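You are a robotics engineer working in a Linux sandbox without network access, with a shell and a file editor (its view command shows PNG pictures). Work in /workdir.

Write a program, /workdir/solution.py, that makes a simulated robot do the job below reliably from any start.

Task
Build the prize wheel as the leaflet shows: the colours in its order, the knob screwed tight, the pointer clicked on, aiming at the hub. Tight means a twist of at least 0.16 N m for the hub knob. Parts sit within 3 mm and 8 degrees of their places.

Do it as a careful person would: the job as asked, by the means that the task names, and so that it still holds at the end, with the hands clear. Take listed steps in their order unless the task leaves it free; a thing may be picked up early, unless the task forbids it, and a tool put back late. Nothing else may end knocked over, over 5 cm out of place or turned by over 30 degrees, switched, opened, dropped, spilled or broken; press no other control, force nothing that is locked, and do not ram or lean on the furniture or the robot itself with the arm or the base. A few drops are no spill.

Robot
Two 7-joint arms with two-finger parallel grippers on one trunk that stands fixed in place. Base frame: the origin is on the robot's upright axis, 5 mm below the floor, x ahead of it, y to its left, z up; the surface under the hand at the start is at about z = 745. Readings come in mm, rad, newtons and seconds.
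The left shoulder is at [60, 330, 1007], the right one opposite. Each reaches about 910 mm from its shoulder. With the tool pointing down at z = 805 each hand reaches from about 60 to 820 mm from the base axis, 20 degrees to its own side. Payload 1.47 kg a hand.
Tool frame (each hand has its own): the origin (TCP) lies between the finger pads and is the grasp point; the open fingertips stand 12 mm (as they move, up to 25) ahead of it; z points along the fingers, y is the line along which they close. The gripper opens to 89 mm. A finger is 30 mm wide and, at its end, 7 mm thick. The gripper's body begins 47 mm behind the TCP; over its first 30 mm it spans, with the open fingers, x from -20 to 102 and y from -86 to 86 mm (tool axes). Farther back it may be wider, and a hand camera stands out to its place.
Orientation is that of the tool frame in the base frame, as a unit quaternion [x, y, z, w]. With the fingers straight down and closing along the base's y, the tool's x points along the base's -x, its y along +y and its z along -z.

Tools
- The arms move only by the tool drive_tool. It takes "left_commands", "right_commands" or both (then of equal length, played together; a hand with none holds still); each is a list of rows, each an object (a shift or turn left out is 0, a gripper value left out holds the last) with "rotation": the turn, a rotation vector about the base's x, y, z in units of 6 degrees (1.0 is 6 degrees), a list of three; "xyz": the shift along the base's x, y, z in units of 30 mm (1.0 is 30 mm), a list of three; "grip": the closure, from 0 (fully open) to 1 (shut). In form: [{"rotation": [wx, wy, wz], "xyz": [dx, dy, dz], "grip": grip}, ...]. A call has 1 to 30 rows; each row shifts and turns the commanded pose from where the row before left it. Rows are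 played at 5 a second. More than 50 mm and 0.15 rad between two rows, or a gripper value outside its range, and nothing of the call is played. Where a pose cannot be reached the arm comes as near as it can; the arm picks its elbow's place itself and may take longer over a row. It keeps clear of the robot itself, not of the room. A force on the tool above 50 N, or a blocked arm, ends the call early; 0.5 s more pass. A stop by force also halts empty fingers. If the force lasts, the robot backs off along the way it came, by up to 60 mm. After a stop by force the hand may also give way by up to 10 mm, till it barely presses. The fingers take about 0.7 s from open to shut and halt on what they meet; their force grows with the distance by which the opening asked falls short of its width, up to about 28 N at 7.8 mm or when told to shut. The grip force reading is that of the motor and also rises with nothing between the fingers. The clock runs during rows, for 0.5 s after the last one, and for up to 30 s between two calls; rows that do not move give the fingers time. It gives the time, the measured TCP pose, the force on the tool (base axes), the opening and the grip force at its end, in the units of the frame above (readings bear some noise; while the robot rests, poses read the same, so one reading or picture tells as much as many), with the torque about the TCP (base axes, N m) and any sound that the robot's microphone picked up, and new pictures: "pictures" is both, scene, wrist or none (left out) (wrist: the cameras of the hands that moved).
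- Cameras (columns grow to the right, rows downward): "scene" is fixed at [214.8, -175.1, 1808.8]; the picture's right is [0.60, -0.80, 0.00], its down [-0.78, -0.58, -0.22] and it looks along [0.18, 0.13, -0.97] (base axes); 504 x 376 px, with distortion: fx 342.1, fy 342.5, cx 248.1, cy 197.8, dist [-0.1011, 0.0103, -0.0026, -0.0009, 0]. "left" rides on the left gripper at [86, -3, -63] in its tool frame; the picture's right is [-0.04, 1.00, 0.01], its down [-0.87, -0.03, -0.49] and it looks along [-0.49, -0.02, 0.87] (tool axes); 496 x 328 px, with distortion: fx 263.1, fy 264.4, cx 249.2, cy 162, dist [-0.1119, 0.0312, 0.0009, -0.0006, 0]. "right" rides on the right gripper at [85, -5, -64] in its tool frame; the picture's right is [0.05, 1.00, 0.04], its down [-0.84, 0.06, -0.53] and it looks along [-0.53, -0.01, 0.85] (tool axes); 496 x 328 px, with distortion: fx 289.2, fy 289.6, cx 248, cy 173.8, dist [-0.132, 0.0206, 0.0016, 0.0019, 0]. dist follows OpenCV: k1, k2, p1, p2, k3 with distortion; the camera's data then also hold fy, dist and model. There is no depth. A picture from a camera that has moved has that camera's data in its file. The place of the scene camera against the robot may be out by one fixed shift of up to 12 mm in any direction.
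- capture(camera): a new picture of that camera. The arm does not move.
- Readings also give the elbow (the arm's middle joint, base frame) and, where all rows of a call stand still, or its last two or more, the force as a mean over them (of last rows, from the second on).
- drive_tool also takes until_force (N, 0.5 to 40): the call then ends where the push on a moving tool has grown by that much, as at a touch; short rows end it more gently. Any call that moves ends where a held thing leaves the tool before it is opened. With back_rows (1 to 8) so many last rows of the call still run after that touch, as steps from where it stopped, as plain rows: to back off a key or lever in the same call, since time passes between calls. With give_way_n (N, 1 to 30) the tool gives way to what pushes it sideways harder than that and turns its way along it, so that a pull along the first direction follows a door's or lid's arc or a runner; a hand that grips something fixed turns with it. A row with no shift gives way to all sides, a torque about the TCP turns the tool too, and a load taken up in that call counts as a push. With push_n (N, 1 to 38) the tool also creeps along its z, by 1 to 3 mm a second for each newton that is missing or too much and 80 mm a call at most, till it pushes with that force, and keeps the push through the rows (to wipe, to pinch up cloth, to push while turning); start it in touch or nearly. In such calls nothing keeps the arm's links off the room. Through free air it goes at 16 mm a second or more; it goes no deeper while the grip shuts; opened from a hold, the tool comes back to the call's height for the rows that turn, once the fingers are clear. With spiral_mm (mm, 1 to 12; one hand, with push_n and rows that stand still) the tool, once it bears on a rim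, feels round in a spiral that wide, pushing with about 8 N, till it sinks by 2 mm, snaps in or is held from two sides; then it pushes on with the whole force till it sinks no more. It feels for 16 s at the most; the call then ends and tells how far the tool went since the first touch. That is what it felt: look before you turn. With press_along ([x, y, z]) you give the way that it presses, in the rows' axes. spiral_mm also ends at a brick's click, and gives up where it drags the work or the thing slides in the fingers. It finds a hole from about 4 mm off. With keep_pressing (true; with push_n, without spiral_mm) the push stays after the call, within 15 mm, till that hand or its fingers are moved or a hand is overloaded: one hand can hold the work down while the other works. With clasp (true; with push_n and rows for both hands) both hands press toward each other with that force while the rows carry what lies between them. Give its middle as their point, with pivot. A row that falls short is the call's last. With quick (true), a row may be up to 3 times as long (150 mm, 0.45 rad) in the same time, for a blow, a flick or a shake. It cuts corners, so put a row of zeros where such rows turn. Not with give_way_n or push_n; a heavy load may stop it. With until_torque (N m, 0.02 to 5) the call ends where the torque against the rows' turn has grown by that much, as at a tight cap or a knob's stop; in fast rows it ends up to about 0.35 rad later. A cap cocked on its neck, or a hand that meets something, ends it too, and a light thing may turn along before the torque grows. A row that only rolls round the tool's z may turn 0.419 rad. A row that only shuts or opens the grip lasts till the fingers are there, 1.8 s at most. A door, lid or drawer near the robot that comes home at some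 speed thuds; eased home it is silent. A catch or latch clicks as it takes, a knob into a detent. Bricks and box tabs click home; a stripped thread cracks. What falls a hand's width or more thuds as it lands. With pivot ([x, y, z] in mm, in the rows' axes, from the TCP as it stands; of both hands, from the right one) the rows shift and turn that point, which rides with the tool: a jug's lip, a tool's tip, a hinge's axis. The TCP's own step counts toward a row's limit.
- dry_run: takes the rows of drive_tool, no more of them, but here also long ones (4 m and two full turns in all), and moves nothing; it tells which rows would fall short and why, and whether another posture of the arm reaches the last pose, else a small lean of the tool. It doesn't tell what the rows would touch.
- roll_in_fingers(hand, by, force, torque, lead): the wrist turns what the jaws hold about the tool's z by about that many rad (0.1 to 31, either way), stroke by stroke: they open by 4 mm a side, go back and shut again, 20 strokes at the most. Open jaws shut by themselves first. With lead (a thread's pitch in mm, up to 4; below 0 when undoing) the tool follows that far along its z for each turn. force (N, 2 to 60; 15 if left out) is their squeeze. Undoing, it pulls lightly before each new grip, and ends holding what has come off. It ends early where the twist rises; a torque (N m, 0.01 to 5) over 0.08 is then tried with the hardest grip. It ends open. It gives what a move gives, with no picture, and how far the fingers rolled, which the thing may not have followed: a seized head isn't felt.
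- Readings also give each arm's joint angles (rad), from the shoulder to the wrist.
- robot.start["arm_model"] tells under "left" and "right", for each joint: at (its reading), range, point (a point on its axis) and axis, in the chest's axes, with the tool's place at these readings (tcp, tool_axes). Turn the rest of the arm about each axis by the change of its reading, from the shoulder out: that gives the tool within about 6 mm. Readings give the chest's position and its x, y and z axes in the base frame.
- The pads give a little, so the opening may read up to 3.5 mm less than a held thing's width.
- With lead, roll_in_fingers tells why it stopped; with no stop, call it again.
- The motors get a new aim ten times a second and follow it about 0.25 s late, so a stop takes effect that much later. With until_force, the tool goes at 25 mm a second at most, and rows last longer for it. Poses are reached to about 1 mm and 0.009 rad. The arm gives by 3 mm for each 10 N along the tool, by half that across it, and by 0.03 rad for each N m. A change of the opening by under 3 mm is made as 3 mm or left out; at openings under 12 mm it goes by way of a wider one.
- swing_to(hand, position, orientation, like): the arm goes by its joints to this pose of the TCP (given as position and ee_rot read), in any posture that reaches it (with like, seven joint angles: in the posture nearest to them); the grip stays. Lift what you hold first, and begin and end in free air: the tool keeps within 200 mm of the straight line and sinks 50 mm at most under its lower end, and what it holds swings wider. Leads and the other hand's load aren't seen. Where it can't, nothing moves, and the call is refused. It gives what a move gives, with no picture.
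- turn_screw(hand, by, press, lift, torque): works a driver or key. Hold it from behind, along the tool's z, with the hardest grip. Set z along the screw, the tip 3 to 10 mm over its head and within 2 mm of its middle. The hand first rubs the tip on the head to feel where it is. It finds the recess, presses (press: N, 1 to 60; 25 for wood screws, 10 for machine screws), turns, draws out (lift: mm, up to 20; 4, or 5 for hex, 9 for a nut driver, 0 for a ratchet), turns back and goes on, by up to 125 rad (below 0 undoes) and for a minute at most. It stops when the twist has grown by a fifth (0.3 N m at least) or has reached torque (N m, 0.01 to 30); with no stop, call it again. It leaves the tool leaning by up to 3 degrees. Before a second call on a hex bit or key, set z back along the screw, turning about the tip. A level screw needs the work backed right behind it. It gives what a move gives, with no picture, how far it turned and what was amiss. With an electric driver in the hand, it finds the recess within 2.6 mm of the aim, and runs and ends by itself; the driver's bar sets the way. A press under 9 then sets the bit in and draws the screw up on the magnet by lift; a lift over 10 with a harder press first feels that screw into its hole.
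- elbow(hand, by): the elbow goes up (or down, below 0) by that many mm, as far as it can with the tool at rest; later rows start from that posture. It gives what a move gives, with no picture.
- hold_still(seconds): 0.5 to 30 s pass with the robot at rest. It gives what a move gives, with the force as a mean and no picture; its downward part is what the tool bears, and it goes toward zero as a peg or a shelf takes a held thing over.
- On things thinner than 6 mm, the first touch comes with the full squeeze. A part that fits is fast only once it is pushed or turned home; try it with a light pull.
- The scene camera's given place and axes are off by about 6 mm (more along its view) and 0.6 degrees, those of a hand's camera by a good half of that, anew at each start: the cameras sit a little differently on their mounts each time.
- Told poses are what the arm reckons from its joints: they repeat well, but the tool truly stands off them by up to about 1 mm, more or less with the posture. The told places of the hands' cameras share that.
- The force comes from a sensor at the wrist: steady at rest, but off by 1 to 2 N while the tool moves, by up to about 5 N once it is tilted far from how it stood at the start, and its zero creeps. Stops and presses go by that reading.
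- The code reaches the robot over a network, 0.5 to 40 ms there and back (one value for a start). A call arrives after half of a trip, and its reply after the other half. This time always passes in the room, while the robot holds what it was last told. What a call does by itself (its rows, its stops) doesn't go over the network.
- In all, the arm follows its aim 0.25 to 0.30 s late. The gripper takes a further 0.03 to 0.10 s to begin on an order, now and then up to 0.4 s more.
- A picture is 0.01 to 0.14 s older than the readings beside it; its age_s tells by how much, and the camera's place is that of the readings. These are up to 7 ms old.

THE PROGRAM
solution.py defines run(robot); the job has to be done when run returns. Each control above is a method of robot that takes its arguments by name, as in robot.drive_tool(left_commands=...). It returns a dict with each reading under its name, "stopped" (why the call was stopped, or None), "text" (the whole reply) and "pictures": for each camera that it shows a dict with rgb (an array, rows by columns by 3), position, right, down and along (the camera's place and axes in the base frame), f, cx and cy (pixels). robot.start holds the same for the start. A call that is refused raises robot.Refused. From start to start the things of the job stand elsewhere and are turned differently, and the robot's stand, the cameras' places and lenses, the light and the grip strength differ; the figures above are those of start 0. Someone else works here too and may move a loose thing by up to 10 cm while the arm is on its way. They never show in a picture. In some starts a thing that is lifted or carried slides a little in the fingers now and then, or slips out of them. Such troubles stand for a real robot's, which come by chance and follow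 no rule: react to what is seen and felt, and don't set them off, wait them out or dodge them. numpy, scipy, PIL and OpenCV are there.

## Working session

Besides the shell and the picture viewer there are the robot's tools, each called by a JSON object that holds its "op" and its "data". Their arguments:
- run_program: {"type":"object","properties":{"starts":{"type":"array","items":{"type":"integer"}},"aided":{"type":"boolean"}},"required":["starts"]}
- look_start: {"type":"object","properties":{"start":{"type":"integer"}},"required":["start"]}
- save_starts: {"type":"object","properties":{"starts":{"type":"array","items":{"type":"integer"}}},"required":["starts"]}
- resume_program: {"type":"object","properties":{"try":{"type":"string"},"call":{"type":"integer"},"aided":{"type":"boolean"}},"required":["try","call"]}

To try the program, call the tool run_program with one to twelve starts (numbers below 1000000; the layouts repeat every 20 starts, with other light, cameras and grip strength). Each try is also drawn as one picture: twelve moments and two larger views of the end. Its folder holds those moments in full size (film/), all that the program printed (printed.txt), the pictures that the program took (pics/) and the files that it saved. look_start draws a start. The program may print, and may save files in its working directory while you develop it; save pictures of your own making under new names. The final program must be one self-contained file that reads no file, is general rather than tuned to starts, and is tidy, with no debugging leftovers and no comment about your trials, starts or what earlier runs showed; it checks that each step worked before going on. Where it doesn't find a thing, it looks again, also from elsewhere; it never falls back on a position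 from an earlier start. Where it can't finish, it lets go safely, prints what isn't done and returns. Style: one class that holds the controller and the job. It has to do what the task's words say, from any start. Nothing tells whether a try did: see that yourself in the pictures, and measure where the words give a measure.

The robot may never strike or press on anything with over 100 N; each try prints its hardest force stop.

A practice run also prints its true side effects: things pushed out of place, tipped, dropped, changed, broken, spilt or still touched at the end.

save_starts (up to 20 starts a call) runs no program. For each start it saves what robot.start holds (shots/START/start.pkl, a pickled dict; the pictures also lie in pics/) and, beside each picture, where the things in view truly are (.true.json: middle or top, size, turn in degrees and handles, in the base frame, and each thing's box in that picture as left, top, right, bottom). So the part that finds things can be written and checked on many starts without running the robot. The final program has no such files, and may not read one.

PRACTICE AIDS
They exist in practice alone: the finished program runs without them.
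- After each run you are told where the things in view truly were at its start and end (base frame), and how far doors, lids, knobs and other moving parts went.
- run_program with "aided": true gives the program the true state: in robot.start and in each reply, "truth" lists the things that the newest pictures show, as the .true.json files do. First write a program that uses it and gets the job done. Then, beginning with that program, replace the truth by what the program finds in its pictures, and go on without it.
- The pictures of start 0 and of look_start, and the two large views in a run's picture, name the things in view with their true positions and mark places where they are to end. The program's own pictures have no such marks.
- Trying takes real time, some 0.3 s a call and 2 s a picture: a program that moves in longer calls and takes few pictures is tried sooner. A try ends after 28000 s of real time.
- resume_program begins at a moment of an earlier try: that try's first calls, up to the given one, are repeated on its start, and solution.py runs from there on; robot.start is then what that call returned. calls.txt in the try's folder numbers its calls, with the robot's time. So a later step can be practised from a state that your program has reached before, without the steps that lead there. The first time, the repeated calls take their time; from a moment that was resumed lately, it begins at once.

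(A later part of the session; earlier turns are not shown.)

View /workdir/tmp/final0.png

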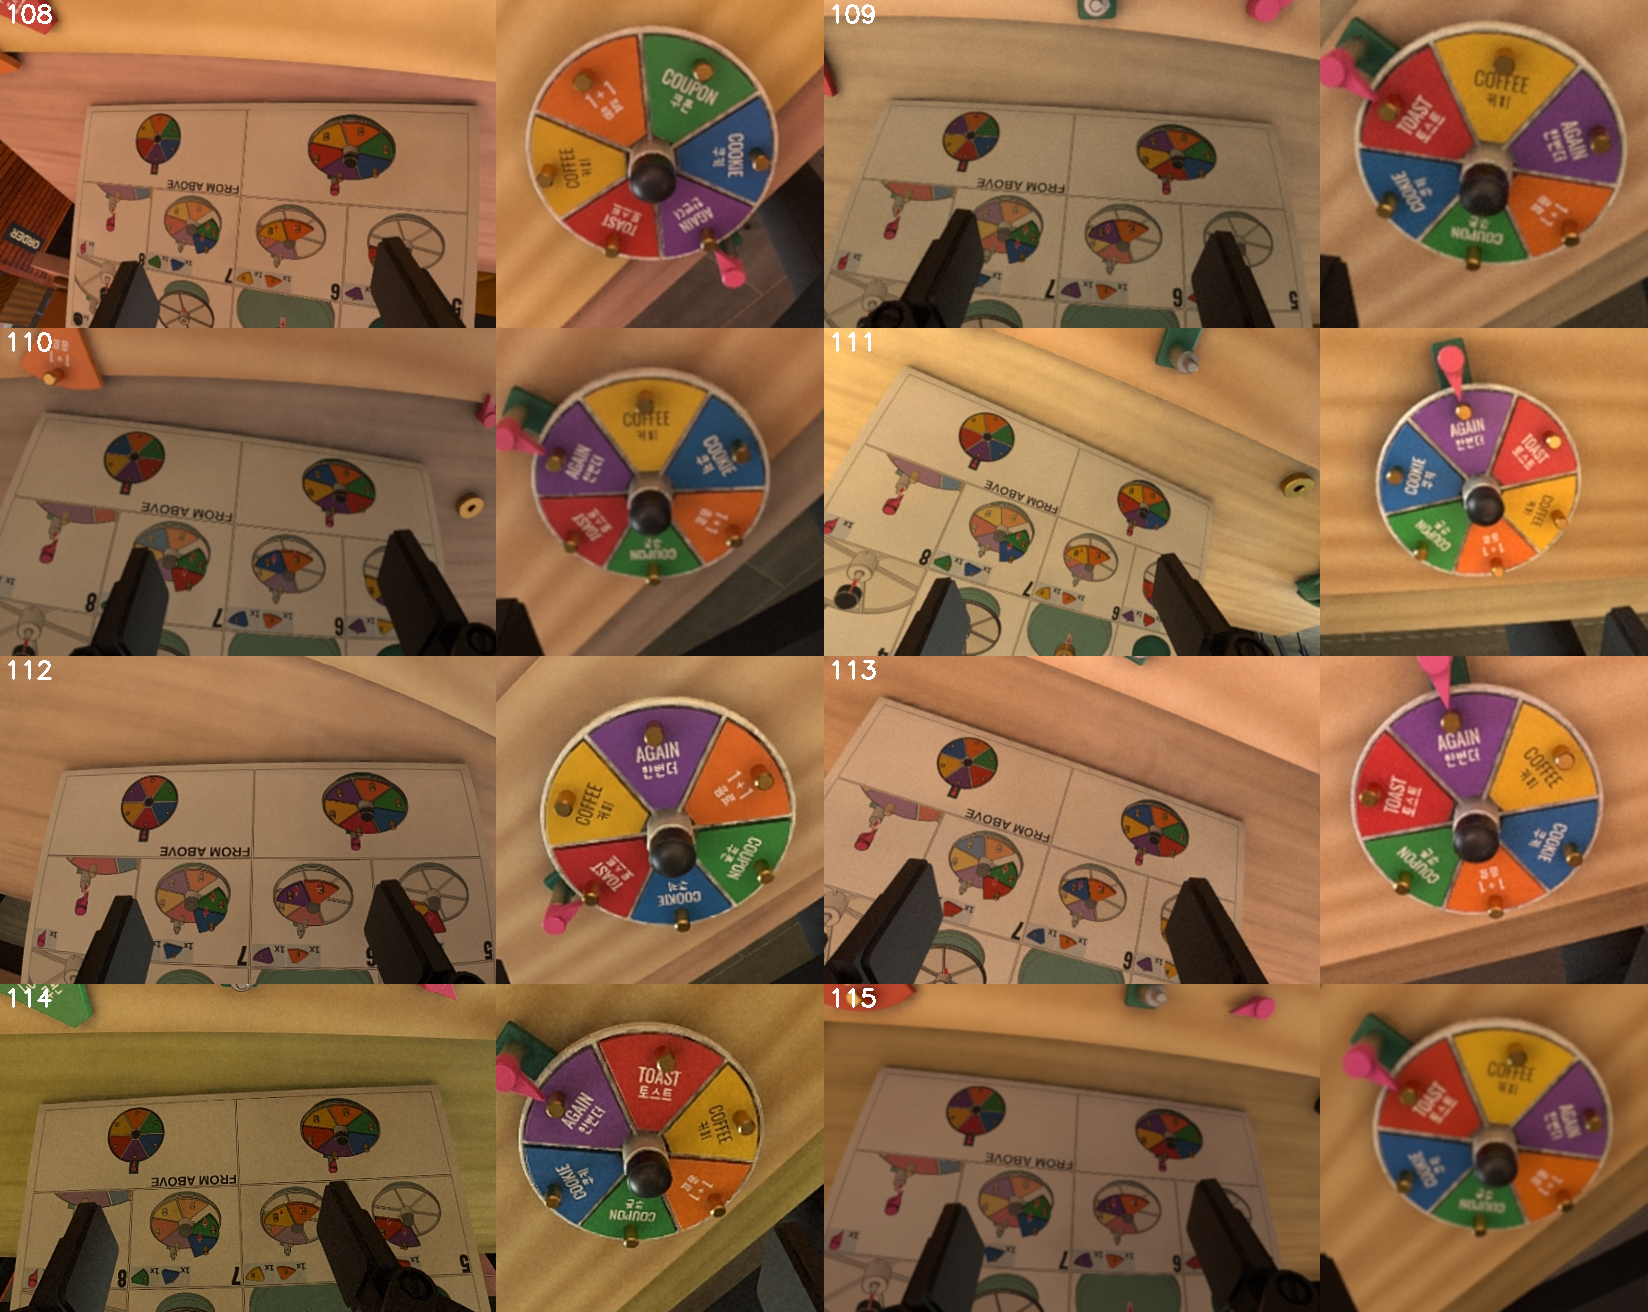

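View /workdir/tmp/final1.png

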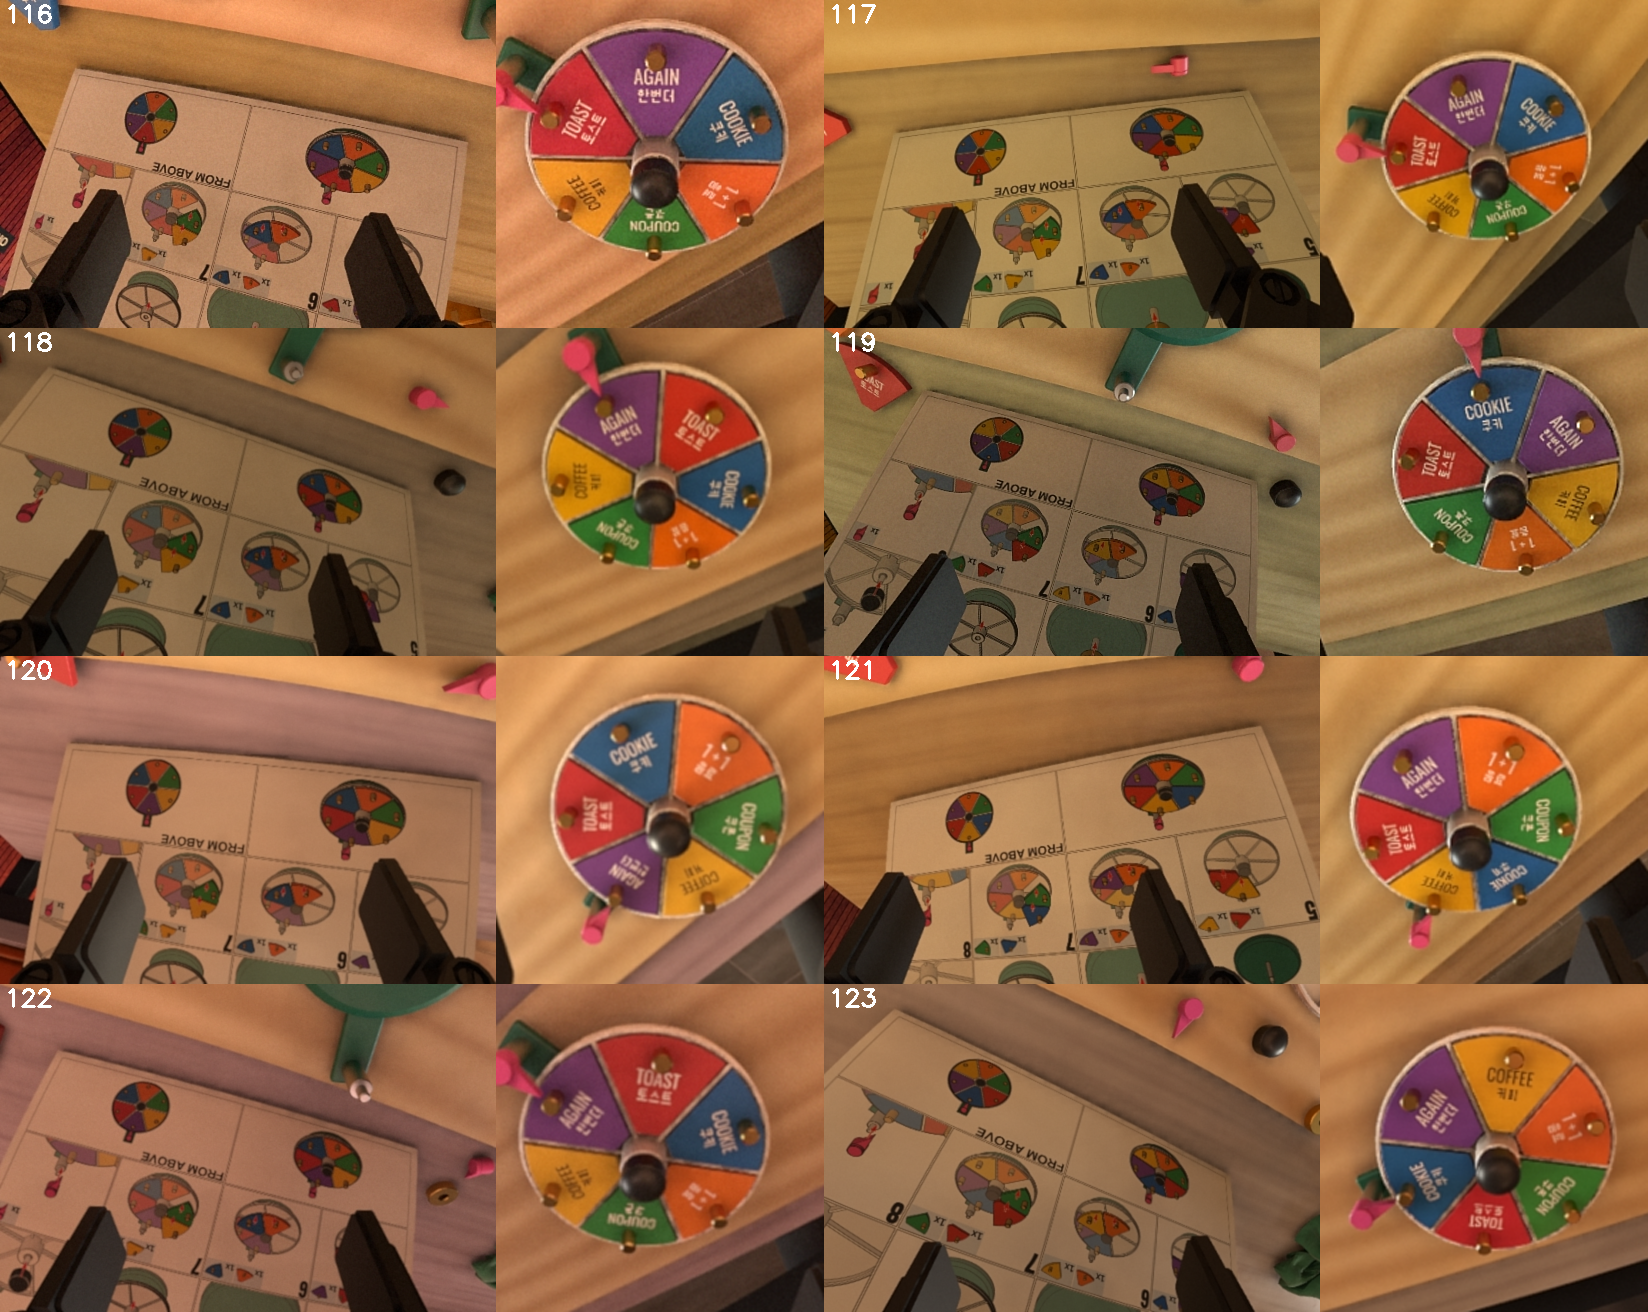

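View /workdir/tmp/slip113.png

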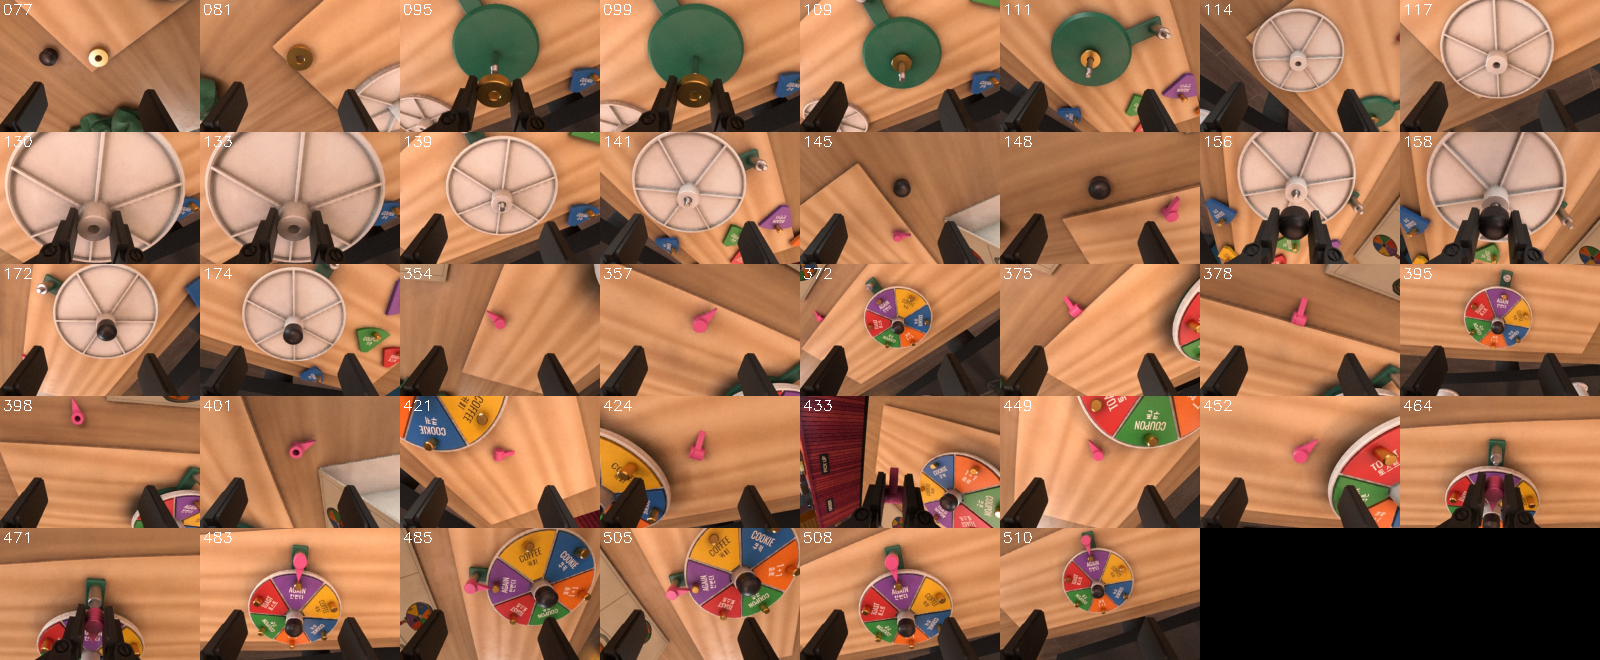

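View /workdir/tmp/slip122.png

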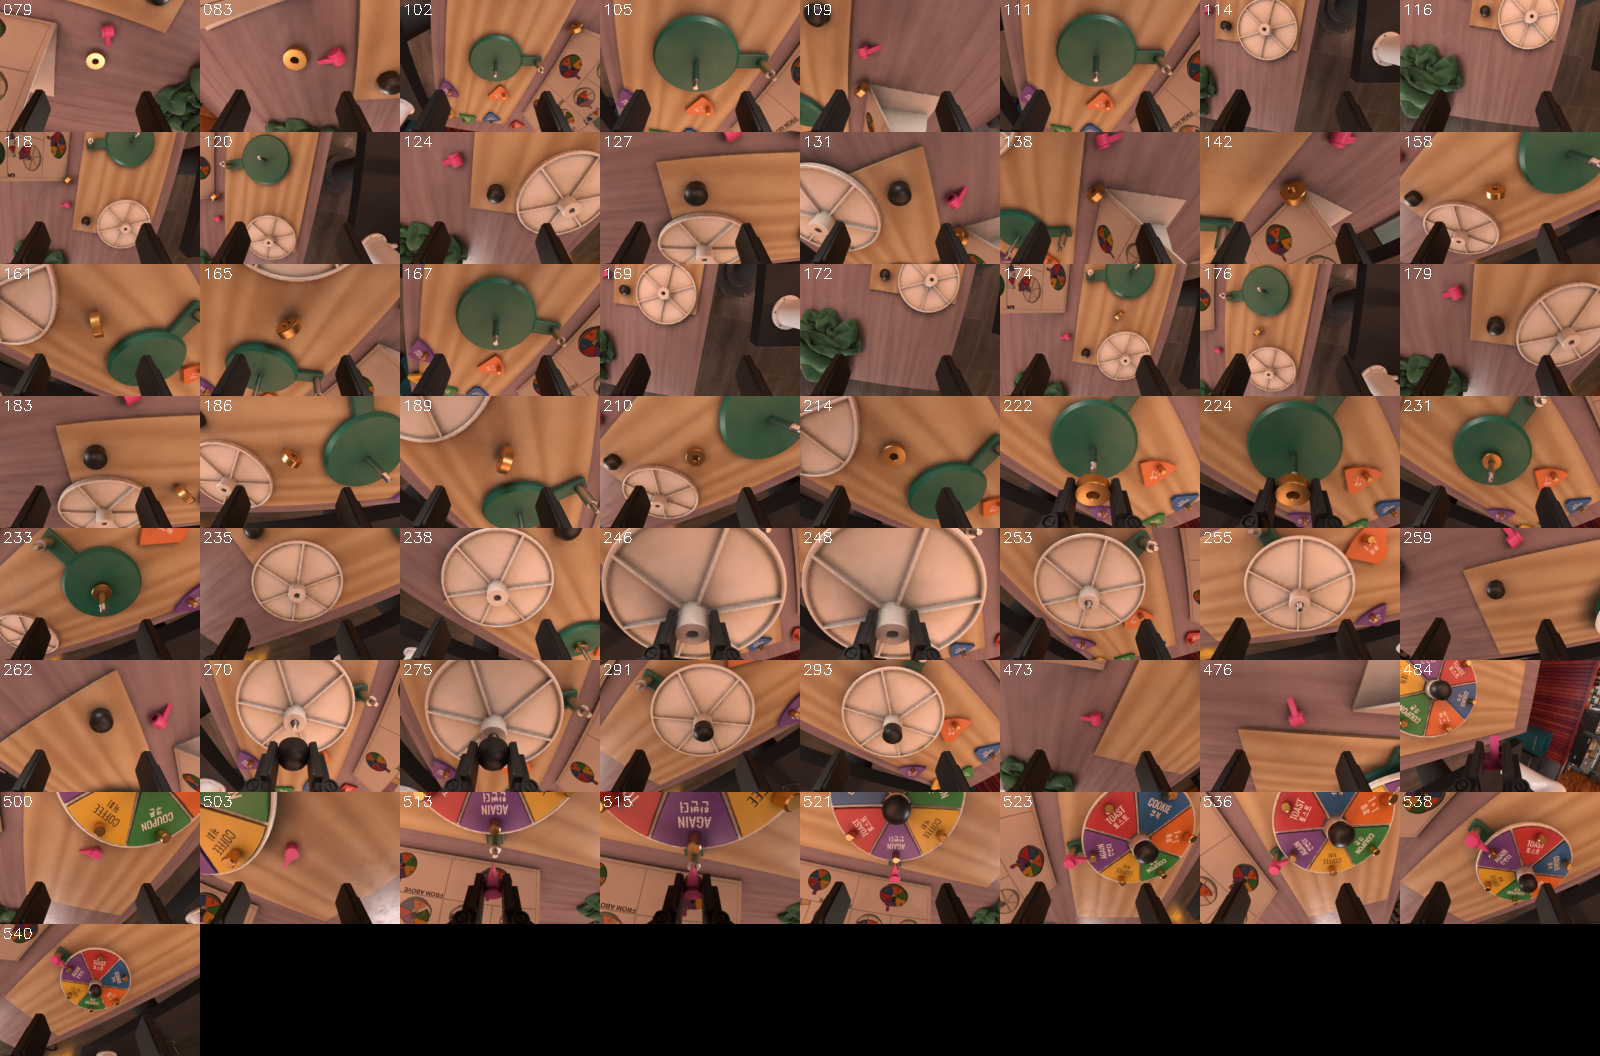

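View /workdir/tmp/slip116.png

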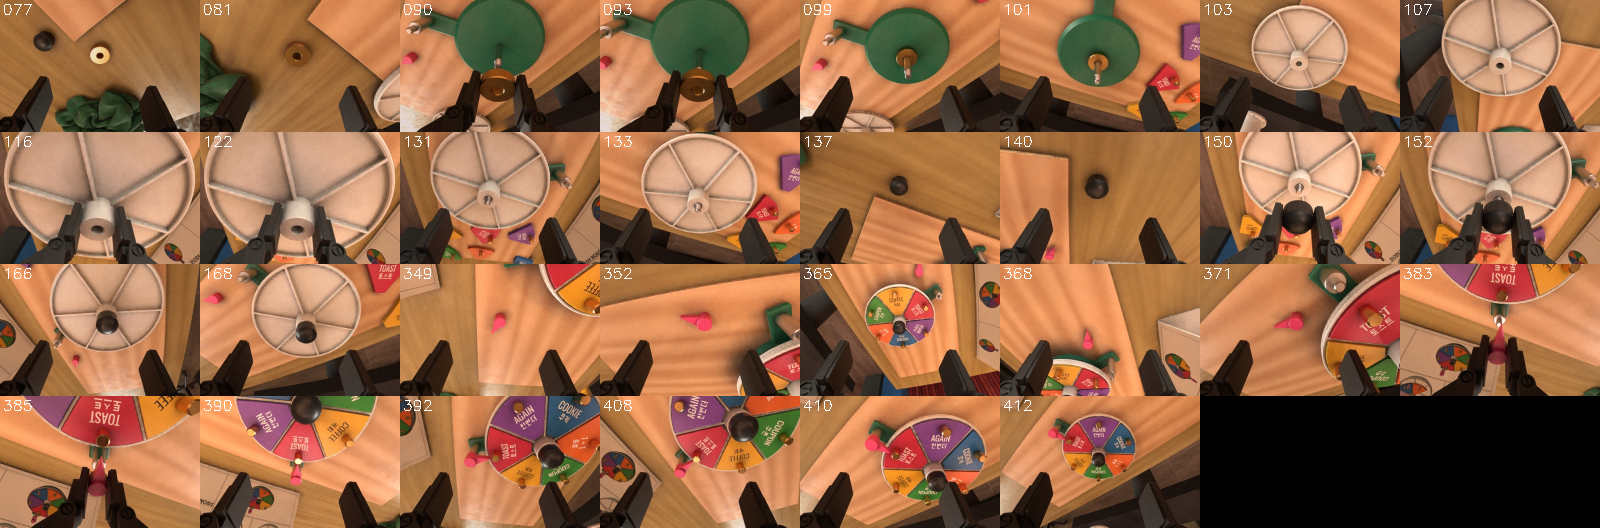

